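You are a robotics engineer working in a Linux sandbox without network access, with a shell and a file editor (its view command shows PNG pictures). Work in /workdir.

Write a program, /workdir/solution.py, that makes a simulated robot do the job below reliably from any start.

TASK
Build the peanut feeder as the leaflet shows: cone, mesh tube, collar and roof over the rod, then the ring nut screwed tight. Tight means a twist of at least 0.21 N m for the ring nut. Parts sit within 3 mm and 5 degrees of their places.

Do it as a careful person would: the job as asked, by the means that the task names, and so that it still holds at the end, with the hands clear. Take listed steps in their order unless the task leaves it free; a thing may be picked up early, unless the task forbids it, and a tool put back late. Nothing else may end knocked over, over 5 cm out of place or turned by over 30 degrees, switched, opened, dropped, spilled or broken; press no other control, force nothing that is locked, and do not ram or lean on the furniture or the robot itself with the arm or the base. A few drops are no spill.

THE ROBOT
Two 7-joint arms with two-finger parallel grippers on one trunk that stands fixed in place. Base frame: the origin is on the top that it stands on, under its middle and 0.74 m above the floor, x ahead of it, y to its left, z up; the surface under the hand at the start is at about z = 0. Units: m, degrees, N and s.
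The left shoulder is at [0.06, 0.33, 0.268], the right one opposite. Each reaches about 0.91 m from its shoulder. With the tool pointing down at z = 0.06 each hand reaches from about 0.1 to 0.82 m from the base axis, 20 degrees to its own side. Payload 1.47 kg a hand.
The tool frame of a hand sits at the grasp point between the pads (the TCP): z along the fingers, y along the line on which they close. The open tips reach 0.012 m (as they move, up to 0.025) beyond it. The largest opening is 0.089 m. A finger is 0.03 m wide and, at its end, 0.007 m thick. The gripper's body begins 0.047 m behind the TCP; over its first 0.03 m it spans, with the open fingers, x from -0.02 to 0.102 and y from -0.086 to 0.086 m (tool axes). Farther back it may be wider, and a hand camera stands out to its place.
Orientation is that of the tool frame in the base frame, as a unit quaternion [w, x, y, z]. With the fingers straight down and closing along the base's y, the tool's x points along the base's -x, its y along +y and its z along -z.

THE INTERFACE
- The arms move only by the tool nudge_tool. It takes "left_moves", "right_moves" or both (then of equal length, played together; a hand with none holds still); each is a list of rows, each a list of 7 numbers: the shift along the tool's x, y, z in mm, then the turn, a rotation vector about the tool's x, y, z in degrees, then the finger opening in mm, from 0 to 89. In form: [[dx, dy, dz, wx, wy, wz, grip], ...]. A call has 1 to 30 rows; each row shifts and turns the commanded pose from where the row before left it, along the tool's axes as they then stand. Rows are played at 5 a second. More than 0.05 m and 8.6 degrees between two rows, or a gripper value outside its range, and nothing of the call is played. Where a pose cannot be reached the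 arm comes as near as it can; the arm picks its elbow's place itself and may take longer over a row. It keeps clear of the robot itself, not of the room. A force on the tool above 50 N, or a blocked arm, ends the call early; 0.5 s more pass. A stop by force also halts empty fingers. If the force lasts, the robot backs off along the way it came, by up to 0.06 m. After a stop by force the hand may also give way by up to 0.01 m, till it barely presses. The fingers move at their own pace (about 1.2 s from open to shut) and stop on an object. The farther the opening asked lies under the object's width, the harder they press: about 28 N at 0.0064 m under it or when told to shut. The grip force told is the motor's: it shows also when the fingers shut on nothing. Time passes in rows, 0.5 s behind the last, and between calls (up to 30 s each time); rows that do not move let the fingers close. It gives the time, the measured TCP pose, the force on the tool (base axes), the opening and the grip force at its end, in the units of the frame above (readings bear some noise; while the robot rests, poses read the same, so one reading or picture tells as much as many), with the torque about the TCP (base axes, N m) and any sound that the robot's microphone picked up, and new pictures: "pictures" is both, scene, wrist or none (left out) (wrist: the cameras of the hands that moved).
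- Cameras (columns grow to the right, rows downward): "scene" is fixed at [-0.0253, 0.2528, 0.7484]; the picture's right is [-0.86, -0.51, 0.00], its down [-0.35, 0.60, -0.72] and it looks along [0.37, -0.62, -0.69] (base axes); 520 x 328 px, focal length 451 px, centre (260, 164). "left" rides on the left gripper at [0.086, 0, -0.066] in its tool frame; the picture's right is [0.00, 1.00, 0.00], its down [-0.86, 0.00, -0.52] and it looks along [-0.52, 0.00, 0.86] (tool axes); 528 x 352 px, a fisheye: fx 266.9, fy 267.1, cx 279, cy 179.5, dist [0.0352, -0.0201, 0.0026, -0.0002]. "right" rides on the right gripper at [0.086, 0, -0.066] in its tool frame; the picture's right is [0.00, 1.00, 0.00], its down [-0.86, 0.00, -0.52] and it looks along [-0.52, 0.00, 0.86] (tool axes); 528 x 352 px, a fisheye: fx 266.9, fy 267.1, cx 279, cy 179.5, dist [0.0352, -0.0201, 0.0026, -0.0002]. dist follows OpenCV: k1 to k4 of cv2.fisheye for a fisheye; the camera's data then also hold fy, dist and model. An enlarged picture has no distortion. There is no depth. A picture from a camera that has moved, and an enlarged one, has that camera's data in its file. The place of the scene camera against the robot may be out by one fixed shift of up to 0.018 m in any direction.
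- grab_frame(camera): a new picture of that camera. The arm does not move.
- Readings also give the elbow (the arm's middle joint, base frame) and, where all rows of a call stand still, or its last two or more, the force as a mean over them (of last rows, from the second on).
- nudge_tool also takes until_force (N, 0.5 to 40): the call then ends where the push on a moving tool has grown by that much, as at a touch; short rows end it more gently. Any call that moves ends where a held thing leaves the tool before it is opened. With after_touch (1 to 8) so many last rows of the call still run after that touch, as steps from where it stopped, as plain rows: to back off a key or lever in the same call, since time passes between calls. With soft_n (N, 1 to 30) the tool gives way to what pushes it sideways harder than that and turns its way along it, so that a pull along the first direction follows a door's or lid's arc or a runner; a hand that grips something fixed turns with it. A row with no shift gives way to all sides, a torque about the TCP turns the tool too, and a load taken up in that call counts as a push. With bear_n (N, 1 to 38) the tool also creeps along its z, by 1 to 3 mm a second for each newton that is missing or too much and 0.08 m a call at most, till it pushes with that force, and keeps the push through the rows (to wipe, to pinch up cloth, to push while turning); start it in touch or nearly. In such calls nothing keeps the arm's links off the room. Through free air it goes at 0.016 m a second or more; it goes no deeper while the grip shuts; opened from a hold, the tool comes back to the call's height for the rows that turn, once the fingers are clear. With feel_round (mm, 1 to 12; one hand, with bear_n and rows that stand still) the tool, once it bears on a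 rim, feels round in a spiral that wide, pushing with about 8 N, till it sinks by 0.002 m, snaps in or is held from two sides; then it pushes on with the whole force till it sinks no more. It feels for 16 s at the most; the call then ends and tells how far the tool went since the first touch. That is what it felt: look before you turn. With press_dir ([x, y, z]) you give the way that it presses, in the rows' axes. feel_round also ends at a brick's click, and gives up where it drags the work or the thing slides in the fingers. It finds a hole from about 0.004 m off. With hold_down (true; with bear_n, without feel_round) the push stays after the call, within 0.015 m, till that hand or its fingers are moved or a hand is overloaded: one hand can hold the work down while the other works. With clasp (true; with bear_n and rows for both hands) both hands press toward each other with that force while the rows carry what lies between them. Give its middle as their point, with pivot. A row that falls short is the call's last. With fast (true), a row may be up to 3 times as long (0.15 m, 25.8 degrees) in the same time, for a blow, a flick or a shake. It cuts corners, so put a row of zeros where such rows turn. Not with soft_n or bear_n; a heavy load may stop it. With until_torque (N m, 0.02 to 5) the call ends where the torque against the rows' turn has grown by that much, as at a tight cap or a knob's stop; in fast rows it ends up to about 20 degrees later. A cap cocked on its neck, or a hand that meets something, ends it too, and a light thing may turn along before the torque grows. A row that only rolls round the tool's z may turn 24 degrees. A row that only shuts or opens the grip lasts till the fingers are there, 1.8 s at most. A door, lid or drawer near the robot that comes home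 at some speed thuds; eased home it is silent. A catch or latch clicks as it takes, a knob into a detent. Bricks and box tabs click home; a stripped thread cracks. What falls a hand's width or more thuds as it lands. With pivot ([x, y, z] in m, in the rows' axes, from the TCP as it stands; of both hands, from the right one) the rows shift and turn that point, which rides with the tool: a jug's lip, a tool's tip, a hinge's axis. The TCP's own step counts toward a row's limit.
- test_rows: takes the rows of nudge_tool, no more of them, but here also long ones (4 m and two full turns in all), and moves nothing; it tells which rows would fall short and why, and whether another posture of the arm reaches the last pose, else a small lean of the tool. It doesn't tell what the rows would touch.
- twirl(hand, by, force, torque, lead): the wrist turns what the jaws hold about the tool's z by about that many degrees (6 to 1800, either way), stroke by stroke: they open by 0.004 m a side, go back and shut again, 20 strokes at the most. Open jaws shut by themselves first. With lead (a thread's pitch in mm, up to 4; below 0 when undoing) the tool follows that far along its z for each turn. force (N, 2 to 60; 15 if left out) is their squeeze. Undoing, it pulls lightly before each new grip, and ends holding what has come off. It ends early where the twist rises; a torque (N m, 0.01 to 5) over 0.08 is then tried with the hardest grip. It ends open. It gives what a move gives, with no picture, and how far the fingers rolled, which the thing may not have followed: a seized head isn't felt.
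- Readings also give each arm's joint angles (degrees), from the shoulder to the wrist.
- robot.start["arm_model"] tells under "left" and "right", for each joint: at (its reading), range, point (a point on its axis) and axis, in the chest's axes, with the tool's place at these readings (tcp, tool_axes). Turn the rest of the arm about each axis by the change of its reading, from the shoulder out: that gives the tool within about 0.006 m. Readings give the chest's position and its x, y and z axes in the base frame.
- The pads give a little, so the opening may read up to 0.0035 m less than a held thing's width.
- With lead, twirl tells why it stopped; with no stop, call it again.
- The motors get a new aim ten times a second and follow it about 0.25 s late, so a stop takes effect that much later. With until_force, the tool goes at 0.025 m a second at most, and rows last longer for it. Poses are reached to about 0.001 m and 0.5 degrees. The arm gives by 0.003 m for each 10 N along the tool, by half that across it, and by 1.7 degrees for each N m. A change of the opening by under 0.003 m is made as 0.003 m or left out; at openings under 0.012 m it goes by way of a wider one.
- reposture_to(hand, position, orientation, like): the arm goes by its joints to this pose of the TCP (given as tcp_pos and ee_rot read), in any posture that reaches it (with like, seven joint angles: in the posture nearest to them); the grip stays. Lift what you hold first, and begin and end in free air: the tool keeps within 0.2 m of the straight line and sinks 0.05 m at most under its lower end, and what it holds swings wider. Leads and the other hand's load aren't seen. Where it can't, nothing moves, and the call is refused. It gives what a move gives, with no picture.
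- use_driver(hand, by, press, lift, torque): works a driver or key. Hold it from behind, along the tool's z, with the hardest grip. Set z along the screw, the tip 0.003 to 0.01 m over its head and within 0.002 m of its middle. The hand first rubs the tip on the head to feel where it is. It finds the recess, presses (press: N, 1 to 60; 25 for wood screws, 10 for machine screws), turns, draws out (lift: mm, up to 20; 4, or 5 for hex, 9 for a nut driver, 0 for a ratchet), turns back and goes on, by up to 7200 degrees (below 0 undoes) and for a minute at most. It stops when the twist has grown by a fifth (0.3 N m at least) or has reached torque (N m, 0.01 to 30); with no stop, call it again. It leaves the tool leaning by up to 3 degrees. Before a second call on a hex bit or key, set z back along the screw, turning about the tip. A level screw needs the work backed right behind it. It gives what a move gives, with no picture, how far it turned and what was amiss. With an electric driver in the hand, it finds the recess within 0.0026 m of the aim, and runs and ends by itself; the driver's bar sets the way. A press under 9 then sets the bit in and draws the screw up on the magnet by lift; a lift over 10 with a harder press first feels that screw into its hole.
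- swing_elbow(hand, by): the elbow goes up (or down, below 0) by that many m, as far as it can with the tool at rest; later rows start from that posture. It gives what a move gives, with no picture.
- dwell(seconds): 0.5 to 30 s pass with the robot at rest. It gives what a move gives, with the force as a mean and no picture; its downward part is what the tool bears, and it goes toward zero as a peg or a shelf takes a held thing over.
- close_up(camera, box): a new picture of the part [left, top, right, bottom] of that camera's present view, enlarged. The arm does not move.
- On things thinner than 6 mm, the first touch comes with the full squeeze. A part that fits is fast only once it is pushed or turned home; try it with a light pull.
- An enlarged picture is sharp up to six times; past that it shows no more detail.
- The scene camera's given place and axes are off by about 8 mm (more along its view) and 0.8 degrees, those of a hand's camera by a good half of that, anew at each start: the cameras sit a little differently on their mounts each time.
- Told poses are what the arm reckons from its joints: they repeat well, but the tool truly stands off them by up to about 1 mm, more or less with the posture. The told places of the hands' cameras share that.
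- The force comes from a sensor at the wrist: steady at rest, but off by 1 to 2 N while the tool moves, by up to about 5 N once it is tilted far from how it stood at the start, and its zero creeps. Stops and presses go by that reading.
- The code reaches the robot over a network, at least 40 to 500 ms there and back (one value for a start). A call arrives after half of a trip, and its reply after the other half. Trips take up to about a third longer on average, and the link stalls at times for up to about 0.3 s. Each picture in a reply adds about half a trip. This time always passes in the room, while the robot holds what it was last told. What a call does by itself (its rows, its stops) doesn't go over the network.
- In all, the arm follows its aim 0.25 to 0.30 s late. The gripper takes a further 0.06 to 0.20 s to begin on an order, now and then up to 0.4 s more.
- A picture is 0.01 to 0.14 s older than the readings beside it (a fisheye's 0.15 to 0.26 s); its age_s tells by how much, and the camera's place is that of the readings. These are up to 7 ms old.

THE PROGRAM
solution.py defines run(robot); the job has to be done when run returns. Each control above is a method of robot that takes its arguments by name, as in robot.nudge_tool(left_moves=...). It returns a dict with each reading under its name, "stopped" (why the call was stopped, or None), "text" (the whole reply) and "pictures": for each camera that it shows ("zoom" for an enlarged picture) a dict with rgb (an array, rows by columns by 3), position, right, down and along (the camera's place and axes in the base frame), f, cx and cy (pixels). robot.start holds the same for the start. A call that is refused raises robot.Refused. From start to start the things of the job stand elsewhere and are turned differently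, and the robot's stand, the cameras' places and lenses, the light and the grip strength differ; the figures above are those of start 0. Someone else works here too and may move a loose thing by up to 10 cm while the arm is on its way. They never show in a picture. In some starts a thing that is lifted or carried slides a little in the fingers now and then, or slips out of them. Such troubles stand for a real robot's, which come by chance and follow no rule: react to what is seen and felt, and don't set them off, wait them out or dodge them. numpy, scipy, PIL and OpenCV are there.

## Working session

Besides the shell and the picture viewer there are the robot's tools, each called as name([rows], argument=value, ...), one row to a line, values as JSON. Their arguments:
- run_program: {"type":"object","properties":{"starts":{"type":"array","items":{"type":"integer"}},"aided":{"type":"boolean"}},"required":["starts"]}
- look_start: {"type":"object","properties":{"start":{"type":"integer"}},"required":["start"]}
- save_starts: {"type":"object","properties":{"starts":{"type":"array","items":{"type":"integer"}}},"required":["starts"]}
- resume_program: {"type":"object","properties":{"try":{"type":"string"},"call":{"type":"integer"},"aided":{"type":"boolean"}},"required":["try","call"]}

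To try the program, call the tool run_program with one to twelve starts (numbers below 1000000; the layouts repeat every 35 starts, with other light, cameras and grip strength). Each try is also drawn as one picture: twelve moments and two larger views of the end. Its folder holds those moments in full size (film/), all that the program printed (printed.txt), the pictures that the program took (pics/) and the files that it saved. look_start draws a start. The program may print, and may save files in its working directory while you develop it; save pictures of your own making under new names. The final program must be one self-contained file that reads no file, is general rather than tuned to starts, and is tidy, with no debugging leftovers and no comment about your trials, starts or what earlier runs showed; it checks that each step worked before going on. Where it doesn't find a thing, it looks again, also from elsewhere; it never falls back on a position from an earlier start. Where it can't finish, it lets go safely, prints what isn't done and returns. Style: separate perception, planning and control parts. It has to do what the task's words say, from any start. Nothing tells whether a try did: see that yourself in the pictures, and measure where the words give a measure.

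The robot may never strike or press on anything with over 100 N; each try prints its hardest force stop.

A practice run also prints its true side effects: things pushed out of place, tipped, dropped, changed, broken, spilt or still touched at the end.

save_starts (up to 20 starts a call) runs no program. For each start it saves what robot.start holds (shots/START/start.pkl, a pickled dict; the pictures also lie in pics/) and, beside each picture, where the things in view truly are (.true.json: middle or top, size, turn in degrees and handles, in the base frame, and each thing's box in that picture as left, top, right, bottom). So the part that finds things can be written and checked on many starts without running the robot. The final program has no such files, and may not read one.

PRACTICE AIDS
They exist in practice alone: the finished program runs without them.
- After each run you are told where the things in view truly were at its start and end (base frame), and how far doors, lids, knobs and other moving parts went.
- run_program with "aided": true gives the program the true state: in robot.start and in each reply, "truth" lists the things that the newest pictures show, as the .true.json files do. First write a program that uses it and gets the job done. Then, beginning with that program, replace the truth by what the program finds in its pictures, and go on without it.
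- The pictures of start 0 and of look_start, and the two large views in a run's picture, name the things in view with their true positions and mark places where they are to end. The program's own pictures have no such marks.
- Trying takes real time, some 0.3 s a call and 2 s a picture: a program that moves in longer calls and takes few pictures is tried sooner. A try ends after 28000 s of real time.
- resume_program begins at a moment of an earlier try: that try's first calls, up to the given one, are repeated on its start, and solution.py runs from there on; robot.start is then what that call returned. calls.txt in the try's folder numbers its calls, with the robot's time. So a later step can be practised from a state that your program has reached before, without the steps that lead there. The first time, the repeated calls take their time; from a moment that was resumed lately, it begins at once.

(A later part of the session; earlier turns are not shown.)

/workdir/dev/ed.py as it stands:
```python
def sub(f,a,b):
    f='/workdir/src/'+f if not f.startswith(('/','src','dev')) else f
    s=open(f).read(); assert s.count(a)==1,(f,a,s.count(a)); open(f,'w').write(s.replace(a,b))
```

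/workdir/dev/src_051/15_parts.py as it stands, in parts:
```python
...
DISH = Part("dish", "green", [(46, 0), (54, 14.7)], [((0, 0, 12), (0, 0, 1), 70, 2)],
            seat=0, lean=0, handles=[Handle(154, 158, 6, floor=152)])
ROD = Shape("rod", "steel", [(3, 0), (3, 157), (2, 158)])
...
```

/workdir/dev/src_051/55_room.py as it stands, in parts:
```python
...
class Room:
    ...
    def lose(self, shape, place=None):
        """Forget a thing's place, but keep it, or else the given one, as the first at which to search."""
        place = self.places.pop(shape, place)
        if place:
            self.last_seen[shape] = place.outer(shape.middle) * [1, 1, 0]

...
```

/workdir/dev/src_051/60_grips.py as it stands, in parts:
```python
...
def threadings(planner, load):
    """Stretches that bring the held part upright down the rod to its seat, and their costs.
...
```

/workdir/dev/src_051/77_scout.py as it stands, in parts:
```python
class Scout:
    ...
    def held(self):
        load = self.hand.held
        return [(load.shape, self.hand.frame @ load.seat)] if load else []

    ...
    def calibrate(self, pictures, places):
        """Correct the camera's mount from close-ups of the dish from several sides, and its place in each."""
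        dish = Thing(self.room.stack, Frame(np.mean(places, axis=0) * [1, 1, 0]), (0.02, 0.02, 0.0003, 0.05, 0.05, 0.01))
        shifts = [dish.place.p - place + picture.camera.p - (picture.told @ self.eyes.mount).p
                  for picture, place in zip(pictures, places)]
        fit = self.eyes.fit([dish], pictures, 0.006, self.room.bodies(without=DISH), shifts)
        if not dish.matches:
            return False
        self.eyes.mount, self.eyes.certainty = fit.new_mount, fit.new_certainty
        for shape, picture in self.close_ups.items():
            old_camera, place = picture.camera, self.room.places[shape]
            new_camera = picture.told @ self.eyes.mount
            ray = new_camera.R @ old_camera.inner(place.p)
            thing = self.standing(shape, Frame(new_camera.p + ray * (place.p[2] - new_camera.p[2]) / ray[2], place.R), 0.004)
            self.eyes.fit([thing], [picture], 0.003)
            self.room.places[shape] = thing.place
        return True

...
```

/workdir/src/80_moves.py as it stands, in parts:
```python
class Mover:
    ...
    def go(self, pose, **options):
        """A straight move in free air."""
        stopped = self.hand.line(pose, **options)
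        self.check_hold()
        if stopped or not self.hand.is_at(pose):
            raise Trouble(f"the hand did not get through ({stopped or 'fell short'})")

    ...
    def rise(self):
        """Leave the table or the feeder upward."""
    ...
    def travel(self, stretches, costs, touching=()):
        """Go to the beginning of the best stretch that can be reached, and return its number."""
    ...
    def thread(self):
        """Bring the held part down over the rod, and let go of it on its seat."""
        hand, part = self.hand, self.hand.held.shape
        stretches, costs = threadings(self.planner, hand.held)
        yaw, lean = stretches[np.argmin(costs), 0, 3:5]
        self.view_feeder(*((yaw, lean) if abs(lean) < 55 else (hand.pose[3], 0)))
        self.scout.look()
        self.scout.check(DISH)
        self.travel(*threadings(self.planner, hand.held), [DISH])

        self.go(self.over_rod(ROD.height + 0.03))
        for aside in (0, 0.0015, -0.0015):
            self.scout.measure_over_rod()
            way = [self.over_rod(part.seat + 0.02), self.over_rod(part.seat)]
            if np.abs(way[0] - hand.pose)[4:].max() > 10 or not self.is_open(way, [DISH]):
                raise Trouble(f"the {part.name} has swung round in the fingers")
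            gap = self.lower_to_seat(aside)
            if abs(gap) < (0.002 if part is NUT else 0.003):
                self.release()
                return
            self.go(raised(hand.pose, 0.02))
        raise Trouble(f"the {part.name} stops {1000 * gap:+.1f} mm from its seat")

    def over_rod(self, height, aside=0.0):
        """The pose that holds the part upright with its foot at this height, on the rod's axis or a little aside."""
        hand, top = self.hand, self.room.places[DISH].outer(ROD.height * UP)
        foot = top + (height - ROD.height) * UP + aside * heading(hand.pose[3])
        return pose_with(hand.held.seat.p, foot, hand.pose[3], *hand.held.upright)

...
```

```bash
cd /workdir && n=$(grep -n "does not show on the feeder" runs/052_start763/dbg.txt | cut -d: -f1); sed -n "$((n-32)),$((n+75))p" runs/052_start763/dbg.txt | grep -v "fit <lambda> ring" | cut -c1-200; echo; n=$(grep -n "bears only" runs/052_start768/dbg.txt | cut -d: -f1); sed -n "$((n-58)),$((n+2))p" runs/052_start768/dbg.txt | cut -c1-190
```

```text
[200]    nudge set_fingers<pick<fetch 1  t 383.8 p [230.5, -586.4, 28.3] F [0.4, 0.2, 0.1] Tz 0.01 w 30.0  
[201]    nudge rise<travel<view 11  t 386.8 p [229.5, -585.6, 221.7] F [0.4, 0.1, -0.5] Tz 0.01 w 29.6  
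[201] route to [389.0, -398.0, 326.0, -23.0, 0.0, 0.0] cost 0.0 min 0.0 total 0.1  cpu 89
[202]    nudge pass_through<travel<view 7  t 389.2 p [326.7, -509.5, 274.5] F [0.4, 0.2, -0.7] Tz 0.02 w 29.6  
[203]    nudge pass_through<travel<view 6  t 390.9 p [390.0, -399.1, 324.8] F [0.3, 0.1, -0.7] Tz 0.02 w 29.6  
[203] arrived; joint miss 1 [-20. -28.   7. 127.   3.  81.   9.]
[205] fit <lambda> dish [401.5, -407.1, 0.2] match 0.93 
[205] route to [407.0, -388.0, 245.0, -105.0, -89.0, 0.0] cost 0.0 min 0.0 total 0.2  cpu 90
[206]    nudge pass_through<travel<thread 11  t 394.7 p [435.8, -394.0, 294.1] F [0.4, 0.0, -1.1] Tz -0.04 w 29.2  
[207]    nudge pass_through<travel<thread 11  t 397.5 p [406.7, -387.8, 245.2] F [1.1, 0.4, -0.7] Tz -0.14 w 29.2  
[208] arrived; joint miss 9 [-82. -66.  98. 128. -17.  79. 111.]
[209]    nudge go<thread<put_on 2  t 398.6 p [406.3, -388.2, 200.4] F [0.7, 0.3, -1.0] Tz -0.08 w 16.8  
[210]    nudge set_fingers<release<check_hold 1  t 399.7 p [406.2, -388.0, 201.5] F [0.7, 0.3, -0.5] Tz -0.1 w 32.4  ['heard: thud']
[211]    nudge rise<travel<view 4  t 401.2 p [406.6, -388.9, 267.1] F [0.9, 0.3, -0.6] Tz -0.12 w 32.4  
[211] route to [397.0, -439.0, 344.0, -105.0, 10.0, 0.0] cost 0.0 min 0.0 total 0.1  cpu 91
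[212]    nudge pass_through<travel<view 9  t 404.0 p [403.0, -412.1, 303.3] F [0.6, 0.2, -0.6] Tz -0.04 w 32.8  
[213]    nudge pass_through<travel<view 9  t 406.4 p [397.6, -439.4, 344.7] F [0.2, 0.1, -0.3] Tz 0.01 w 32.4  
[213] arrived; joint miss 2 [-60. -26.  27. 120.  21.  88.  68.]
[214] fit measure_on_feeder dish [401.0, -406.9, 0.1] match 0.85 
[215] fit measure_on_feeder ring nut [398.5, -406.9, 154.0] match 0.12 
[215] route to [429.0, -422.0, 344.0, -35.0, 10.0, 0.0] cost 0.0 min 0.0 total 0.1  cpu 92
[216]    nudge pass_through<travel<view 7  t 409.6 p [411.7, -431.7, 344.7] F [0.6, 0.1, -0.1] Tz 0.03 w 32.8  
[217]    nudge pass_through<travel<view 7  t 411.6 p [429.5, -422.3, 343.3] F [0.2, 0.1, -0.1] Tz 0.03 w 32.4  
[217] arrived; joint miss 2 [-46. -12.  26. 108.   8.  93.  14.]
[218] fit measure_on_feeder dish [401.4, -406.6, 0.2] match 0.83 
[219] fit measure_on_feeder ring nut [402.5, -410.9, 154.0] match 0.20 
[219] route to [370.0, -413.0, 344.0, -175.0, 10.0, 0.0] cost 0.0 min 0.0 total 0.2  cpu 93
[220]    nudge pass_through<travel<view 12  t 416.0 p [401.2, -418.1, 343.7] F [0.3, 0.3, -0.4] Tz 0.02 w 32.8  
[221]    nudge pass_through<travel<view 12  t 419.0 p [370.0, -412.9, 345.0] F [0.5, 0.2, -0.3] Tz 0.0 w 32.4  
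[221] arrived; joint miss 3 [-72. -51.  33. 132.  33.  87. 128.]
[222] fit measure_on_feeder dish [400.7, -407.0, -0.1] match 0.88 
[223] fit measure_on_feeder ring nut [401.2, -412.4, 154.0] match 0.10 
[223] PRINT Trying again to put on the ring nut: the ring nut does not show on the feeder.
[223] route to [397.0, -402.0, 318.0, -13.0, 0.0, 0.0] cost 0.0 min 0.0 total 0.2  cpu 94
[224]    nudge pass_through<travel<view 9  t 422.8 p [378.1, -410.1, 336.8] F [0.5, 0.5, -0.6] Tz 0.01 w 32.8  
[225]    nudge pass_through<travel<view 9  t 425.2 p [387.1, -406.2, 326.8] F [0.5, 0.2, -0.5] Tz 0.01 w 32.4  
[226]    nudge pass_through<travel<view 9  t 427.6 p [396.7, -401.8, 317.5] F [0.4, 0.2, -0.5] Tz 0.01 w 32.4  
[226] arrived; joint miss 1 [-36. -28.  19. 127.   9.  80.  -8.]
[228] route to [442.0, -265.0, 196.0, 13.0, 15.0, 0.0] cost 0.1 min 0.1 total 0.2  cpu 106
[229]    nudge pass_through<travel<hover_over 9  t 441.9 p [442.8, -263.9, 196.0] F [0.5, 0.1, -0.6] Tz 0.0 w 42.4  
[230] arrived; joint miss 2 [-25.  -2.  35. 122.   0.  74.  -3.]
[232]    nudge go<pick<fetch 5 {'until_force': 10} t 447.7 p [410.1, -273.0, 76.2] F [0.7, 0.3, -0.4] Tz 0.01 w 42.4  
[234]    nudge go<pick<fetch 1  t 448.7 p [406.6, -272.5, 57.7] F [0.4, -0.1, -0.6] Tz 0.0 w 42.4  
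[235]    nudge go<reach_in<pick 6 {'until_force': 8} t 450.5 p [397.7, -275.2, 32.0] F [0.7, 0.3, -0.3] Tz 0.01 w 42.4  
[236]    nudge reach_in<pick<fetch 10 {'until_force': 3} t 452.6 p [398.9, -275.1, 27.1] F [0.5, 0.2, 0.2] Tz 0.01 w 42.4 stopped in row 8 (right hand): the force on the tool changed by as much as was
[237]    nudge reach_in<pick<fetch 1  t 453.4 p [397.5, -274.0, 28.4] F [0.5, 0.2, -0.5] Tz 0.02 w 42.4  
[238]    nudge set_fingers<pick<fetch 1  t 454.8 p [397.6, -274.2, 28.6] F [0.5, 0.2, 0.8] Tz 0.02 w 16.8  
[239]    nudge set_fingers<pick<fetch 1  t 456.2 p [397.6, -274.2, 28.5] F [0.5, 0.0, -0.5] Tz 0.01 w 42.8  
[239] PRINT Trying again to put on the ring nut: the fingers missed the ring nut.
[240]    nudge rise<travel<view 9  t 458.8 p [405.9, -272.3, 196.0] F [0.5, 0.1, -0.5] Tz 0.01 w 42.8  
[240] route to [393.0, -271.0, 318.0, 9.0, 0.0, 0.0] cost 0.0 min 0.0 total 0.0  cpu 106
[241]    nudge pass_through<travel<view 7  t 460.9 p [393.1, -271.4, 317.1] F [0.4, 0.1, -0.5] Tz 0.01 w 42.8  
[241] arrived; joint miss 0 [-25. -31.  27. 128.  14.  82. -13.]
[243] route to [392.0, -286.0, 195.0, 13.0, -8.0, 0.0] cost 7.0 min 7.0 total 8.8  cpu 117
[244]    nudge pass_through<travel<hover_over 7  t 473.8 p [391.9, -287.6, 194.7] F [0.3, 0.1, -0.3] Tz 0.02 w 42.8  
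[245] arrived; joint miss 1 [-21. -35.  27. 153.  21.  52. -23.]
[247]    nudge go<pick<fetch 4 {'until_force': 10} t 479.4 p [407.6, -282.2, 76.3] F [0.5, 0.3, -0.4] Tz 0.01 w 42.8  
[249]    nudge go<pick<fetch 1  t 480.5 p [409.9, -281.5, 56.8] F [0.2, 0.3, -0.5] Tz 0.0 w 42.8  
[250]    nudge go<reach_in<pick 6 {'until_force': 8} t 482.4 p [413.9, -280.3, 30.6] F [0.4, -0.1, -0.6] Tz 0.02 w 42.8  
[251]    nudge reach_in<pick<fetch 10 {'until_force': 3} t 484.3 p [414.3, -280.6, 25.6] F [0.6, 0.2, -0.1] Tz 0.01 w 42.8 stopped in row 7 (right hand): the force on the tool changed by as much as wa
[252]    nudge reach_in<pick<fetch 1  t 485.1 p [414.3, -280.6, 26.7] F [0.6, 0.2, -0.5] Tz 0.01 w 42.8  
[253]    nudge set_fingers<pick<fetch 1  t 486.4 p [414.6, -280.7, 27.0] F [0.4, -0.3, 0.9] Tz 0.01 w 30.0  
[254]    nudge rise<travel<view 11  t 489.4 p [414.0, -279.6, 221.6] F [0.6, 0.0, -0.6] Tz 0.01 w 30.0  
[254] route to [385.0, -407.0, 325.0, 14.0, 0.0, 0.0] cost 0.0 min 0.0 total 0.0  cpu 118
[255]    nudge pass_through<travel<view 9  t 492.1 p [385.7, -407.4, 325.4] F [0.9, 0.3, -0.8] Tz 0.01 w 30.0  
[255] arrived; joint miss 0 [-32. -30.  14. 128.   7.  81. -35.]
[257] fit <lambda> dish [401.5, -406.7, 0.3] match 0.92 
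[257] route to [386.0, -423.0, 287.0, 45.0, -112.0, 0.0] cost 0.0 min 0.0 total 0.7  cpu 119
[258]    nudge pass_through<travel<thread 11  t 495.9 p [424.0, -432.4, 286.0] F [0.1, -0.1, -0.4] Tz 0.03 w 30.0  
[259]    nudge pass_through<travel<thread 11  t 498.7 p [386.2, -422.4, 287.3] F [0.5, 0.7, -0.1] Tz -0.01 w 30.0  
[260] arrived; joint miss 7 [  36.  -38.  -99.  154.   67.   83. -149.]
[261]    nudge go<thread<put_on 3  t 500.0 p [386.0, -422.9, 213.6] F [0.6, 0.8, 0.0] Tz 0.01 w 30.0  
[262] fit measure_over_rod ring nut [400.7, -407.7, 188.8] match 0.87 
[262] fit measure_over_rod dish [401.3, -405.9, 0.1] match 0.84 
[264]    nudge go<lower_to_seat<thread 1  t 502.2 p [385.9, -420.2, 189.3] F [0.6, 0.6, -0.2] Tz 0.01 w 30.0  
[265]    nudge lower_to_seat<thread<put_on 1  t 503.1 p [385.8, -420.3, 189.2] F [0.4, 0.7, -0.1] Tz -0.03 w 30.0  
[266]    nudge lower<lower_to_seat<thread 1 {'until_force': 4} t 503.8 p [385.7, -420.0, 186.9] F [0.4, 0.6, -0.3] Tz -0.01 w 30.0  
[267]    nudge lower<lower_to_seat<thread 17 {'until_force': 4} t 507.3 p [386.7, -420.1, 178.8] F [0.3, 0.7, 0.2] Tz 0.01 w 29.6 stopped in row 14 (right hand): the force on the tool changed by as mu
[268]    nudge set_fingers<release<thread 1  t 508.5 p [386.7, -420.1, 178.8] F [0.6, 0.5, 0.3] Tz 0.03 w 45.6  
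[269]    nudge rise<travel<view 7  t 510.6 p [387.1, -420.4, 307.4] F [0.5, 0.7, 0.0] Tz -0.01 w 45.2  
[269] route to [421.0, -380.0, 344.0, 45.0, 10.0, 0.0] cost 0.0 min 0.0 total 0.2  cpu 121
[270]    nudge pass_through<travel<view 11  t 513.7 p [405.2, -402.0, 326.3] F [0.4, 0.3, -0.3] Tz 0.02 w 45.2  

[233]    nudge set_fingers<take_ring<run_down 1  t 407.4 p [412.5, -341.2, 190.1] F [1.9, 0.4, 0.1] Tz 0.02 w 29.9  
[234]    nudge roll<run_down<screw_on 8 {'bear_n': 5, 'until_torque': 0.08} t 409.2 p [412.7, -341.2, 189.9] F [0.8, -0.5, 0.9] Tz 0.01 w 29.9 stopped in row 6 (right hand): the torque grew 
[235]    nudge set_fingers<run_down<screw_on 1  t 410.4 p [412.7, -341.2, 189.8] F [0.7, -0.4, -0.1] Tz 0.0 w 39.6  
[236]    nudge rise<travel<view 2  t 411.6 p [413.2, -340.9, 228.5] F [1.3, -0.6, 0.2] Tz 0.0 w 39.6  
[236] route to [396.0, -364.0, 340.0, -126.0, 10.0, 0.0] cost 0.0 min 0.0 total 0.1  cpu 63
[237]    nudge pass_through<travel<view 7  t 413.8 p [395.7, -364.4, 340.3] F [0.8, -0.7, 0.1] Tz 0.03 w 39.6  
[237] arrived; joint miss 0 [-23. -31.   8. 128.  14.  80. 108.]
[238] fit measure_on_feeder dish [412.7, -339.9, -0.2] match 0.93 
[239] fit measure_on_feeder ring nut [413.0, -340.8, 152.2] match 0.74 
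[239] route to [413.0, -341.0, 252.0, -75.0, 0.0, 0.0] cost 0.0 min 0.0 total 0.1  cpu 65
[240]    nudge pass_through<travel<meet_ring 11  t 418.3 p [412.6, -341.1, 252.6] F [1.0, -0.5, 0.5] Tz 0.01 w 39.6  
[241] arrived; joint miss 0 [-13. -24.  10. 136.   4.  68.  69.]
[242]    nudge go<meet_ring<tighten 8  t 420.7 p [413.7, -341.0, 230.3] F [1.1, -0.8, -0.2] Tz 0.01 w 39.6  
[243]    nudge go<take_ring<tighten 4 {'until_force': 8} t 422.9 p [412.5, -340.1, 190.6] F [0.9, -0.6, 0.3] Tz 0.0 w 39.6  
[244]    nudge set_fingers<take_ring<tighten 1  t 424.2 p [412.9, -340.3, 191.9] F [2.0, -1.3, 0.4] Tz 0.0 w 29.9  
[245]    nudge tighten<screw_on<persist 1  t 425.0 p [412.0, -340.2, 192.7] F [1.1, -0.4, -5.1] Tz 0.0 w 29.9  
[246]    nudge roll<tighten<screw_on 4  t 426.5 p [412.6, -340.7, 193.8] F [0.9, -0.1, -4.9] Tz 0.01 w 29.9  
[247]    nudge lower<tighten<screw_on 4 {'until_force': 6} t 428.0 p [413.1, -341.0, 191.8] F [-0.1, -0.2, -0.7] Tz 0.02 w 29.9  
[248]    nudge set_fingers<tighten<screw_on 1  t 429.2 p [413.1, -340.8, 190.9] F [0.4, -0.4, 0.2] Tz 0.01 w 39.6  
[249]    nudge go<take_ring<tighten 13 {'until_force': 8} t 432.5 p [413.0, -340.3, 191.4] F [0.9, 0.1, 0.0] Tz 0.0 w 39.6  
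[250]    nudge set_fingers<take_ring<tighten 1  t 433.9 p [412.6, -340.3, 191.2] F [-0.5, -0.3, 0.0] Tz 0.0 w 5.6  
[251]    nudge roll<bear<press_and_turn 2 {'bear_n': np.float64(5.0)} t 435.0 p [413.0, -340.3, 191.2] F [-2.9, -0.2, 6.0] Tz 0.01 w 5.6  
[252]    nudge roll<bear<press_and_turn 2 {'bear_n': np.float64(10.0)} t 436.1 p [412.8, -340.5, 191.2] F [-3.7, 1.2, 9.3] Tz 0.02 w 5.6  
[253]    nudge roll<bear<press_and_turn 2 {'bear_n': np.float64(15.0)} t 437.1 p [412.3, -340.7, 190.9] F [-2.8, 0.4, 13.7] Tz 0.01 w 5.6  
[254]    nudge roll<bear<press_and_turn 2 {'bear_n': np.float64(20.0)} t 438.2 p [412.3, -340.7, 190.9] F [-3.0, 0.0, 18.4] Tz 0.0 w 5.6  
[255]    nudge roll<bear<press_and_turn 2 {'bear_n': np.float64(25.0)} t 439.2 p [412.3, -340.7, 190.8] F [-2.9, -0.3, 23.2] Tz -0.01 w 5.6  
[256]    nudge roll<bear<press_and_turn 2 {'bear_n': 25.0} t 440.3 p [412.2, -340.7, 190.8] F [-2.0, 0.9, 24.2] Tz 0.02 w 5.6  
[257]    nudge roll<bear<press_and_turn 2 {'bear_n': 25.0} t 441.3 p [412.3, -340.5, 190.6] F [-0.9, -1.7, 25.2] Tz 0.03 w 5.6  
[258]    nudge roll<bear<press_and_turn 2 {'bear_n': 25.0} t 442.4 p [412.1, -340.6, 190.5] F [1.4, -0.1, 24.4] Tz 0.03 w 5.6  
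[259]    nudge roll<bear<press_and_turn 2 {'bear_n': 25.0} t 443.4 p [412.1, -340.6, 190.4] F [1.1, 0.6, 24.9] Tz 0.03 w 6.0  
[260]    nudge roll<bear<press_and_turn 2 {'bear_n': 25.0} t 444.5 p [412.3, -340.5, 190.2] F [1.2, 0.5, 24.3] Tz 0.03 w 5.6  
[261]    nudge roll<bear<press_and_turn 2 {'bear_n': 25.0} t 445.6 p [412.3, -340.5, 190.0] F [1.4, 0.0, 24.4] Tz 0.04 w 5.6  
[262]    nudge roll<bear<press_and_turn 2 {'bear_n': 25.0} t 446.6 p [412.3, -340.4, 189.5] F [0.8, -0.2, 24.9] Tz 0.04 w 5.6  
[263]    nudge roll<bear<press_and_turn 2 {'bear_n': 25.0} t 447.7 p [412.2, -340.4, 189.3] F [1.2, 0.3, 24.6] Tz 0.04 w 6.0  
[264]    nudge roll<bear<press_and_turn 2 {'bear_n': 25.0} t 448.8 p [412.3, -340.4, 189.1] F [1.5, -0.1, 22.7] Tz 0.04 w 5.6  
[265]    nudge roll<bear<press_and_turn 2 {'bear_n': 25.0} t 449.8 p [412.5, -340.6, 188.7] F [-1.2, 1.9, 25.4] Tz 0.03 w 5.6  
[266]    nudge roll<bear<press_and_turn 2 {'bear_n': 25.0} t 450.9 p [412.4, -340.4, 188.6] F [1.1, 0.0, 24.8] Tz 0.03 w 5.6  
[267]    nudge roll<bear<press_and_turn 2 {'bear_n': 25.0} t 451.9 p [412.5, -340.5, 188.6] F [-0.7, -0.3, 25.9] Tz 0.03 w 5.6  
[268]    nudge roll<bear<press_and_turn 2 {'bear_n': 25.0} t 453.0 p [412.3, -340.4, 188.5] F [2.9, -0.4, 23.3] Tz 0.03 w 5.6  
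[269]    nudge roll<bear<press_and_turn 2 {'bear_n': 25.0} t 454.0 p [412.4, -340.5, 188.5] F [1.8, 0.2, 24.9] Tz 0.03 w 5.6  
[270]    nudge roll<bear<press_and_turn 2 {'bear_n': 25.0} t 455.1 p [412.6, -340.5, 188.5] F [-0.7, -0.8, 25.9] Tz 0.02 w 5.6  
[271]    nudge roll<bear<press_and_turn 2 {'bear_n': 25.0} t 456.2 p [412.5, -340.6, 188.5] F [1.7, 0.3, 24.7] Tz 0.0 w 5.6  
[272]    nudge roll<bear<press_and_turn 2 {'bear_n': 25.0} t 457.2 p [412.5, -340.6, 188.5] F [1.5, 0.1, 24.9] Tz 0.04 w 5.6  
[273]    nudge roll<bear<press_and_turn 2 {'bear_n': 25.0} t 458.3 p [412.5, -340.6, 188.5] F [1.8, 0.4, 25.0] Tz 0.03 w 5.6  
[274]    nudge roll<bear<press_and_turn 2 {'bear_n': 25.0} t 459.3 p [412.6, -340.6, 188.4] F [-0.9, -0.7, 25.7] Tz 0.04 w 5.6  
[275]    nudge roll<bear<press_and_turn 2 {'bear_n': 25.0} t 460.4 p [412.5, -340.6, 188.4] F [1.9, 0.3, 24.6] Tz 0.04 w 5.6  
[276]    nudge roll<bear<press_and_turn 2 {'bear_n': 25.0} t 461.5 p [412.7, -340.6, 188.4] F [-0.2, -1.0, 25.6] Tz 0.04 w 5.6  
[277]    nudge roll<bear<press_and_turn 2 {'bear_n': 25.0} t 462.5 p [412.5, -340.7, 188.4] F [2.2, 0.3, 24.9] Tz 0.03 w 5.6  
[278]    nudge roll<bear<press_and_turn 2 {'bear_n': 25.0} t 463.6 p [412.7, -340.8, 188.4] F [-0.3, 2.5, 25.6] Tz 0.03 w 5.6  
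[279]    nudge roll<bear<press_and_turn 2 {'bear_n': 25.0} t 464.7 p [412.6, -340.8, 188.4] F [1.8, 0.1, 24.6] Tz 0.04 w 5.6  
[280]    nudge roll<bear<press_and_turn 2 {'bear_n': 25.0} t 465.8 p [412.6, -340.8, 188.4] F [1.1, 0.2, 24.9] Tz 0.04 w 5.6  
[281]    nudge roll<bear<press_and_turn 2 {'bear_n': 25.0} t 466.8 p [412.7, -340.8, 188.4] F [-1.3, -0.8, 25.5] Tz 0.03 w 5.6  
[282]    nudge roll<bear<press_and_turn 2 {'bear_n': 25.0} t 467.9 p [412.7, -340.8, 188.3] F [0.4, 0.3, 25.1] Tz 0.02 w 5.6  
[283]    nudge roll<bear<press_and_turn 2 {'bear_n': 25.0} t 468.9 p [412.7, -340.8, 188.3] F [0.5, 0.3, 24.8] Tz 0.01 w 5.6  
[284]    nudge roll<press_and_turn<tighten 2 {'bear_n': np.float64(17.0)} t 470.0 p [412.8, -340.8, 188.4] F [-1.2, -0.5, 18.7] Tz -0.01 w 5.6  
[285]    nudge roll<press_and_turn<tighten 2 {'bear_n': np.float64(9.0)} t 471.0 p [413.2, -340.7, 188.3] F [-1.7, -1.3, 10.5] Tz 0.01 w 5.6  
[286]    nudge roll<press_and_turn<tighten 2 {'bear_n': np.float64(1.0)} t 472.1 p [414.6, -340.5, 188.8] F [-1.2, 0.0, 3.7] Tz 0.01 w 5.6  
[287]    nudge set_fingers<tighten<screw_on 1  t 474.0 p [414.4, -340.6, 188.7] F [0.5, 0.1, -0.4] Tz 0.0 w 39.9  
[287] PRINT Trying again to tighten the nut: the nut bears only 0.01 N m so far.
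[288]    nudge rise<travel<view 2  t 475.1 p [413.0, -340.1, 226.5] F [0.7, 0.1, -0.4] Tz 0.01 w 39.9  
[288] route to [387.0, -351.0, 340.0, -159.0, 10.0, 0.0] cost 0.0 min 0.0 total 0.0  cpu 66
```

```bash
cd /workdir && PYTHONPATH=dev python3 - <<'E'
from ed import sub
sub('77_scout.py','''        for shape, picture in self.close_ups.items():
            old_camera, place = picture.camera, self.room.places[shape]
            new_camera = picture.told @ self.eyes.mount
''','''        self.room.places[DISH] = dish.place
        for shape in (part for part in PARTS if part in self.room.places):
            picture, place = self.close_ups[shape], self.room.places[shape]
            old_camera, new_camera = picture.camera, picture.told @ self.eyes.mount
''')
sub('80_moves.py','''        """Bring the held part down over the rod, and let go of it on its seat."""
        hand, part = self.hand, self.hand.held.shape
''','''        """Bring the held part to the rod and put it on. If that fails, the dish is to be looked for afresh."""
        hand = self.hand
''')
sub('80_moves.py','''        self.travel(*threadings(self.planner, hand.held), [DISH])

        self.go(self.over_rod(ROD.height + 0.03))
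''','''        self.travel(*threadings(self.planner, hand.held), [DISH])
        try:
            self.slide_down_rod()
        except Trouble:
            if hand.held:
                self.rise()
                self.room.lose(DISH)
            raise

    def slide_down_rod(self):
        """Bring the held part down over the rod, and let go of it on its seat."""
        hand, part = self.hand, self.hand.held.shape
        self.go(self.over_rod(ROD.height + 0.03))
''')
E
awk 'length>125{print FILENAME": "FNR": "$0}' src/*.py; cat src/60_grips.py
```

```text
src/17_gripper.py: 19:     return np.array(list(itertools.product((-PAD_HALF_WIDTH, PAD_HALF_WIDTH), (-opening / 2, opening / 2), [finger_reach(opening)])))
src/30_fit.py: 165:             A[:, self.thing_columns(k)] = np.hstack([slope @ thing.axes, np.cross(points - thing.place.p, slope) @ thing.axes])
src/30_fit.py: 193:             support = Edges(A, offsets, ramp(clear, 0, 0.5), pixel_sizes, self.prior).support(self.x, 5e-4).max(axis=1)[outer]
src/40_search.py: 75:     evidence = cv2.resize((own - 0.4) * picture.free, np.round(scale * picture.lens.size).astype(int), interpolation=cv2.INTER_AREA)
src/40_search.py: 83:             _, cover, _, best = cv2.minMaxLoc(cv2.matchTemplate(evidence, silhouette(picture, shape, place, scale), cv2.TM_CCORR))
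src/40_search.py: 86:             found.append((cover * (1.05 if tilt in shape.rests and tilt * roll == 0 else 1), tilt, place.shifted([*shift, 0])))
src/55_room.py: 99:             gaps = np.linalg.norm((spots - self.places[other].outer(other.middle))[:, :2], axis=1) - other.reach - shape.reach
src/55_room.py: 185:             "hand and parts": 2 * ((room.parts_distance(front, set(room.places) - set(touching)) - radii).min(axis=1) - 0.003),
src/60_grips.py: 54:         outline = poses[:, None, :3] + np.array([(PAD_HALF_WIDTH * x, handle.width / 2 + 0.001, tip - back) for x, back in edges]) @ R.T
src/60_grips.py: 60:         return poses, np.where(clear, np.sqrt(np.clip(margins / 0.009, 0, 1)).mean(axis=1) - np.abs(across.ravel()) - depth.ravel(), -1)
src/60_grips.py: 216:         stretches.append(descents(planner, load, clearing + np.array([turn(yaw * UP) @ foot for yaw in YAWS]), YAWS, *tilts[k]))
src/60_grips.py: 233:     """For each turn of the dish in `YAWS`, the cost of then lifting a part out of it, or of turning on to where that works."""
src/77_scout.py: 92:             guesses = [Thing([(load.shape, -load.shape.hold)], Frame(gripped.p - drop * UP, turn(swing * frame.R[:, 1]) @ gripped.R),
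src/77_scout.py: 123:         top = Thing([(part, 0.0)], feeder.place @ Frame(height * UP), (0.004, 0.004, 0.0015, 2, 2, 15 if part is NUT else 0.01))
src/80_moves.py: 80:         self.travel(*viewpoints(self.planner, self.scout.eyes.in_hand, self.hand.load, point, yaw, lean, distance, above_axis))
src/80_moves.py: 168:         """Lift the feeder a little by its rod, and shift it toward open table or, given their costs, turn it by one of `YAWS`."""


# ----------------------------------------------------------------------------------------------
# Planning: how to take a part and bring it to the rod
# ----------------------------------------------------------------------------------------------

YAWS = np.arange(-180.0, 180.0, 15.0)
LAST_STRETCH = 0.05
RELEASE = 0.016
CLEAR_OF_RING = 0.04
STROKE = 90.0
SLIDE = 0.075
DETOUR = 12.0


@dataclass
class Grip:
    """The fingers on one of a part's handles, with the hand at a yaw and a lean."""
    part: Part
    handle: Handle
    yaw: float
    lean: float

    @property
    def opening(self):
        return self.handle.width + (0.013 if self.handle.kind == "rim" else 0.02)

    @property
    def detour(self):
        """What it costs if the part has to be laid down and taken again before it can go over the rod."""
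        return DETOUR * (self.handle in self.part.spare)

    def caught(self, opening):
        """Whether fingers that have shut to this opening hold the handle; edges sink into the pads."""
        width = self.handle.width
        return max(width - 0.0055, 0.3 * width) < opening < width + 0.003

    def angles(self, place):
        """The hand's angles, squared up to the part where that matters."""
        closing = self.handle.closing(place)
        return self.yaw + (0 if closing is None else wrap(bearing(closing) + 90 - self.yaw, 90)), self.lean, 0.0

    def seatings(self, place):
        """Poses for the shut fingers, and how well the handle lies on the pads in each.

        That is below 0 where the fingers would meet the table or the rest of the part, or close askew.
        """
        handle, tip, angles = self.handle, finger_reach(self.handle.width), self.angles(place)
        contacts = place.outer(np.outer(np.linspace(*handle.span, 5), UP))
        across, depth = np.meshgrid(np.arange(-0.016, 0.0161, 0.001), np.arange(0, 0.0145, 0.0005))
        poses = pose_with(np.column_stack([across.ravel(), 0 * across.ravel(), tip - depth.ravel()]), contacts[2], *angles)
        R = tool_axes(angles)
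        edges = [(x, 0) for x in np.linspace(-1, 1, 13)] + [(x, back) for x in (-1, 1) for back in (0.004, 0.01, 0.018)]
        outline = poses[:, None, :3] + np.array([(PAD_HALF_WIDTH * x, handle.width / 2 + 0.001, tip - back) for x, back in edges]) @ R.T
        closing = handle.closing(place)
        clear = (outline[..., 2].min(axis=1) > handle.floor) & (closing is None or abs(closing[2]) < 0.72)
        clear &= self.part.distance(place.inner(outline)).min(axis=1) > 0.0009
        local = (contacts - poses[:, None, :3]) @ R
        margins = np.minimum(PAD_HALF_WIDTH - np.abs(local[..., 0]), tip - 0.001 - local[..., 2])
        return poses, np.where(clear, np.sqrt(np.clip(margins / 0.009, 0, 1)).mean(axis=1) - np.abs(across.ravel()) - depth.ravel(), -1)

    def pose(self, place):
        poses, firmness = self.seatings(place)
        return poses[np.argmax(firmness)]

    def firmness(self, place):
        return self.seatings(place)[1].max()

    def squared(self, seat):
        """The part's place in tool axes once the pads have pushed its handle into line."""
        axis, held_at = unit(seat.R[:, 2] * [1, 0, 1]), self.handle.span.mean() * UP
        R = np.column_stack([np.cross([0, 1, 0], axis), [0, 1, 0], axis]) @ turn(90 * (self.handle.kind == "rim") * UP)
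        return Frame(seat.outer(held_at) * [1, 0, 1] - R @ held_at, R)


class Pinch(Grip):
    """The fingers on both faces of an overturned roof, at the highest point of its rim."""

    def seatings(self, place):
        (r1, z1), (r0, z0) = self.part.profile[1:3]
        spoke = unit((place.R.T @ heading(self.yaw + 90) if place.on_end else place.R[2]) * [1, 1, 0])
        rim, outward = place.outer(r1 * spoke + z1 / 2 * UP), place.R @ ((r1 - r0) * spoke + (z1 - z0) * UP)
        yaw = self.yaw + wrap(bearing(outward) + 90 - self.yaw, 90)
        bank = np.clip(np.degrees(np.arctan2(outward @ heading(yaw - 90), outward[2])), -62, 62)
        return pose_with([0, 0, finger_reach(0) - 0.016], rim, yaw, 0.0, bank)[None], np.array([0.5])

    def squared(self, seat):
        return seat


class Clamp(Grip):
    """The fingers on both sides of a whole part, close to the table; this serves only to drag it."""
    detour = 1.5 * DETOUR

    def caught(self, opening):
        return opening > 0.003

    def seatings(self, place):
        skin = place.outer(self.part.skin())
        along = skin @ heading(self.yaw + 90)
        tips = fingertips(self.handle.width)
        lowest = [PAD_HALF_WIDTH * np.clip(self.lean / 30, -1, 1), 0, tips[0, 2]]
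        pose = pose_with(lowest, skin[[along.argmin(), along.argmax()]].mean(axis=0), self.yaw, self.lean)
        pose = raised(pose, self.handle.floor - tool_frame(pose).outer(fingertips(np.ptp(along)))[:, 2].min())
        return pose[None], np.array([0.5 if np.ptp(along) < self.handle.width else -1])

    def squared(self, seat):
        return seat


@dataclass
class Tongs(Clamp):
    """A clamp over the rim of the `dish` that stops short of the tube; it lifts out a part that has fallen in."""
    dish: Frame

    def seatings(self, place):
        (pose,), firmness = super().seatings(place)
        outward = np.sign(self.lean) * heading(self.yaw)
        nearest = ((tool_frame(pose).outer(fingertips(0)) - self.dish.p) @ outward).min()
        return np.array([pose + max(TUBE.bore - nearest, 0) * np.pad(outward, (0, 3))]), firmness


def tongs(part, place, dish):
    whole = Handle(0, 0, min(2000 * part.reach, 65), floor=1000 * BOWL_HEIGHT + 1.8)
    side = bearing(place.outer(part.middle) - dish.p)
    return [[Tongs(part, whole, side + aside + 180 * (lean < 0), lean, dish) for aside in (0, -10, 10)]
            for lean in (48, 40, -45, -55, -65)]


def possible_grips(room, part):
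    """Families of grips; in each the part sits about alike in the hand."""
    place = room.places[part]
    standing = place.tilt < 45
    leans = (-30, -15, 0, 10, 20, 28, 35, 42, 50) if standing else (-60, -52, -45, -35, -25, -15, -8, 0, 8, 15, 25, 35, 45)
    families = []
    for handle in part.handles + part.spare * (not standing):
        kind, own_leans = (Pinch, [0]) if handle.kind == "shell" else (Grip, leans)
        closing = handle.closing(place)
        if closing is None:
            families += [[kind(part, handle, yaw, lean) for yaw in YAWS] for lean in own_leans]
        else:
            families += [[kind(part, handle, bearing(closing) + side, lean)] for side in (-90, 90) for lean in own_leans]
    if room.in_dish(part):
        return families + tongs(part, place, room.places[DISH])
    whole = Handle(0, 0, min(2000 * part.reach, 65), floor=0.5)
    yaws = [yaw for yaw in YAWS if Clamp(part, whole, yaw, 0).firmness(place) > 0]
    return families + [[Clamp(part, whole, yaw, lean) for yaw in yaws] for lean in (0, 15, 30, 45, -15, -30, -45) if yaws]


def descents(planner, load, at, yaws, lean, bank):
    """Stretches that bring the held part's foot straight down to a point."""
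    poses = pose_with(load.seat.p, at, yaws, lean, bank)
    return np.stack([planner.climbed(raised(poses, 0.015), load, slant=0), poses], axis=1)


def threadings(planner, load):
    """Stretches that bring the held part upright down the rod to its seat, and their costs.

    With the camera hanging under the hand, the rod cannot be seen.
    """
    seat = planner.room.places[DISH].outer(load.shape.seat * UP)
    stretches = descents(planner, load, seat, YAWS, *load.upright)
    opened = Load(load.shape.handles[0].width + RELEASE, load.shape, load.seat)
    return stretches, planner.rate(stretches, opened, [DISH]) + DETOUR * (load.upright[0] > 65)


def turnings(load, grip):
    """The hand's leans and banks for laying a part down, with a cost for not laying it as it usually rests."""
    angles = np.array([(0, 0, a) if isinstance(grip, Pinch) else (0, a, 0) for a in range(-70, 71, 5)], float)
    ups = tool_axes(angles)[:, 2] @ load.seat.R
    usual = load.shape.lying(load.shape.rests[0], 0).R[2]
    costs = np.degrees(np.arccos(np.clip(np.maximum(ups @ usual, ups @ (usual * [1, -1, 1])), -1, 1))) / 12
    return angles[:, 1:], costs + (np.abs(angles).max(axis=1) / 50) ** 2


def approaches(planner, grips, places):
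    """Stretches that come down along the fingers to like grips on a part at these places, and their costs."""
    poses, hand = np.array([grip.pose(place) for grip, place in zip(grips, places)]), Load(grips[0].opening)
    near = drawn_back(poses, LAST_STRETCH)
    stretches = np.stack([planner.climbed(near, hand, 0.4 if isinstance(grips[0], Tongs) else 1), near, poses], axis=1)
    return stretches, planner.rate(stretches, hand, [grips[0].part])


def grip_choices(planner, part):
    """Grips on a part with their approaches and costs; those that do not reach the rod cost `DETOUR` more."""
    place, choices = planner.room.places[part], []
    for family in possible_grips(planner.room, part):
        grip, firmness = family[0], family[0].firmness(place)
        if firmness < 0.25 or any(cost < grip.detour for *_, cost in choices):
            continue
        stretches, costs = approaches(planner, family, [place] * len(family))
        costs += 8 * max(0.7 - firmness, 0)
        load = Load(grip.opening, part, tool_frame(stretches[0, -1]).inverse() @ place)
        onward = max(DETOUR, grip.detour) + turnings(load, grip)[1].min()
        if costs.min() < BLOCKED and not grip.detour:
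            onward = min(threadings(planner, load)[1].min(), onward)
        if place.tilt < 45:
            costs += abs(grip.lean - part.lean) / 12
        elif not grip.detour:
            costs += abs(abs(grip.lean) - part.lean) / 10
        choices += zip(family, stretches, costs + onward)
    if not choices:
        raise NoWay(f"the fingers find no hold on the {part.name}")
    grips, stretches, costs = zip(*choices)
    return grips, np.array(stretches), np.array(costs)


def layings(planner, load, grip, near):
    """Stretches that set the held part down in a clearing, turned so that it is easy to take again."""
    shape, (tilts, tilt_costs) = load.shape, turnings(load, grip)
    stretches, costs = [], []
    for (clearing, cost), k in itertools.product(planner.room.clearings(planner.arm.foot, near, shape),
                                                 np.argsort(tilt_costs)[:7:2]):
        rest = Frame(np.zeros(3), tool_axes([0, *tilts[k]]) @ load.seat.R)
        foot = -(rest.R @ shape.middle) * [1, 1, 0] - (shape.skin() @ rest.R[2]).min() * UP
        stretches.append(descents(planner, load, clearing + np.array([turn(yaw * UP) @ foot for yaw in YAWS]), YAWS, *tilts[k]))
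        astray = wrap(bearing(rest.R[:, 2]) + YAWS - bearing(clearing - planner.arm.foot))
        costs.append(cost + tilt_costs[k] + (not rest.on_end) * np.abs(astray) / 30)
    stretches = np.concatenate(stretches)
    stretches = np.concatenate([stretches, drawn_back(stretches[:, 1:], 0.03)], axis=1)
    return stretches, np.concatenate(costs) + planner.rate(stretches, load)


def dragging(planner, q, start, load):
    """The pose to which a held thing is best drawn along the table."""
    ends = raised(start, 0.001) + np.array([[*SLIDE * heading(way), 0, 0, 0] for way in YAWS])
    costs = planner.room.crampedness(ends[:, :3] * [1, 1, 0], planner.arm.foot, load.shape)
    ways = np.stack(np.broadcast_arrays(start, ends), axis=1)
    return ends[np.argmin(costs + tightness(planner.play(q, ways, load)[1]))]


def turns_of_dish(planner, part):
    """For each turn of the dish in `YAWS`, the cost of then lifting a part out of it, or of turning on to where that works."""
    dish = planner.room.places[DISH]
    places = [Frame(dish.p, turn(yaw * UP)) @ planner.room.places[part].shifted(-dish.p) for yaw in YAWS]
    grips = zip(*([family[0] for family in tongs(part, place, dish)] for place in places))
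    costs = np.min([approaches(planner, alike, places)[1] for alike in grips], axis=0)
    costs += 0.1 * (np.roll(costs, 1) + np.roll(costs, -1))
    return np.min(costs + np.abs(wrap(YAWS[:, None] - YAWS)) / 2, axis=1) + TIGHT * (YAWS == 0)


def twirling(planner, q, start, load, costs):
    """The pose to which a held thing is best turned on the spot, given the cost of each turn in `YAWS`."""
    ends = pose_with(load.seat.p, tool_frame(start).outer(load.seat.p), start[3] + np.maximum(YAWS, -179), *start[4:])
    ways = np.stack(np.broadcast_arrays(start, ends), axis=1)
    return ends[np.argmin(costs + tightness(planner.play(q, ways, load)[1]))]


def sweeps(planner, part):
    """Stretches that set the shut fingers down beside a part and push it along the table, and their costs."""
    place, hand = planner.room.places[part], Load(0.0)
    middle, top = place.outer(part.middle) * [1, 1, 0], place.outer(part.skin())[:, 2].max()
    ways, yaws, leans, heights = np.array(list(itertools.product(
        YAWS[::2], YAWS[::3], (-40, -20, 0, 20, 40), (0.003, min(0.8 * top, 0.045))))).T
    ways = np.array([heading(way) for way in ways])
    lowest = np.column_stack([PAD_HALF_WIDTH * np.sign(leans), 0 * leans, 0 * leans + finger_reach(0)])
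    poses = pose_with(lowest, middle + np.outer(heights, UP), yaws, leans)
    pads = hand_spheres(0.0)[:PAD_SPHERES]
    offsets, pushes = pads[:, :3] @ tool_axes(poses).transpose(0, 2, 1), np.pad(ways, ((0, 0), (0, 3)))
    for _ in range(50):
        touches = (part.distance(place.inner(poses[:, None, :3] + offsets)) - pads[:, 3]).min(axis=1) < 0.003
        poses[touches] -= 0.002 * pushes[touches]
    veers = np.array([0, 35, -35])
    shifts = np.array([SLIDE * pushes[:, :3] @ turn(veer * UP) for veer in veers])
    cramped = np.array([planner.room.crampedness(middle + shift, planner.arm.foot, part) for shift in shifts])
    cramped += 1.5 * (veers != 0)[:, None]
    ends = poses + np.pad(shifts[cramped.argmin(axis=0), np.arange(len(poses))], ((0, 0), (0, 3)))
    stretches = np.stack([planner.climbed(poses, hand), poses, ends], axis=1)
    costs = cramped.min(axis=0) + 20 * heights + np.abs(leans) / 40
    return stretches, costs - costs.min() + planner.rate(stretches, hand, [part])


def screwing_pose(foot, yaw):
    """The hand above a nut with its foot at this point, the fingertips just clear of the nut's body."""
    return pose_with([0, 0, finger_reach(0.005)], foot + (NUT.profile[-1, 1] + 0.002) * UP, yaw, 0.0)


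def strokes(planner):
    """Stretches that come down over the nut and turn through one stroke, and their costs."""
    poses = screwing_pose(planner.room.places[DISH].outer(NUT.seat * UP), YAWS)
    stretches = np.stack([raised(poses, 0.06), poses, yawed(poses, -STROKE)], axis=1)
    return stretches, planner.rate(stretches, Load(CLEAR_OF_RING), [DISH])


def free_sight(camera, load, above_axis):
    """A line of sight in the camera's axes, `above_axis` degrees up in the picture, that passes beside the load."""
    spheres = load.spheres()
    middles = camera.inner(spheres[:, :3])
    for aside in range(0, 36, 5):
        ray = turn([above_axis, aside, 0])[:, 2]
        if np.all(np.linalg.norm(np.cross(middles, ray), axis=1) - spheres[:, 3] > 0.12 * middles @ ray):
            break
    return ray


def viewpoints(planner, camera, load, point, yaw, lean, distance, above_axis):
    """Poses that show a point; they cost more the less they are as wished."""
    turns, leans, nearer = np.array(list(itertools.product(
        range(-180, 180, 20), (0, -12, 12, -25, 25, -45), (0, 0.06, -0.05, -0.1)))).T
    ray = free_sight(camera, load, above_axis)
    poses = pose_with(camera.outer(np.outer(distance - nearer, ray)), point, yaw + turns, lean + leans)
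    too_low = np.maximum(planner.passing_height(load, poses) - poses[:, 2], 0)
    poses = raised(poses, too_low)[:, None]
    cramped = ramp(planner.arm.polar(poses)[:, 0, 0], 0.18, 0.05) + ramp(poses[:, 0, 0] - planner.arm.foot[0], 0.02, -0.1)
    costs = np.abs(turns) / 50 + np.abs(leans) / 15 + np.abs(nearer) * 8 + 3 * cramped + 60 * too_low
    return poses, costs + planner.rate(poses, load)
```

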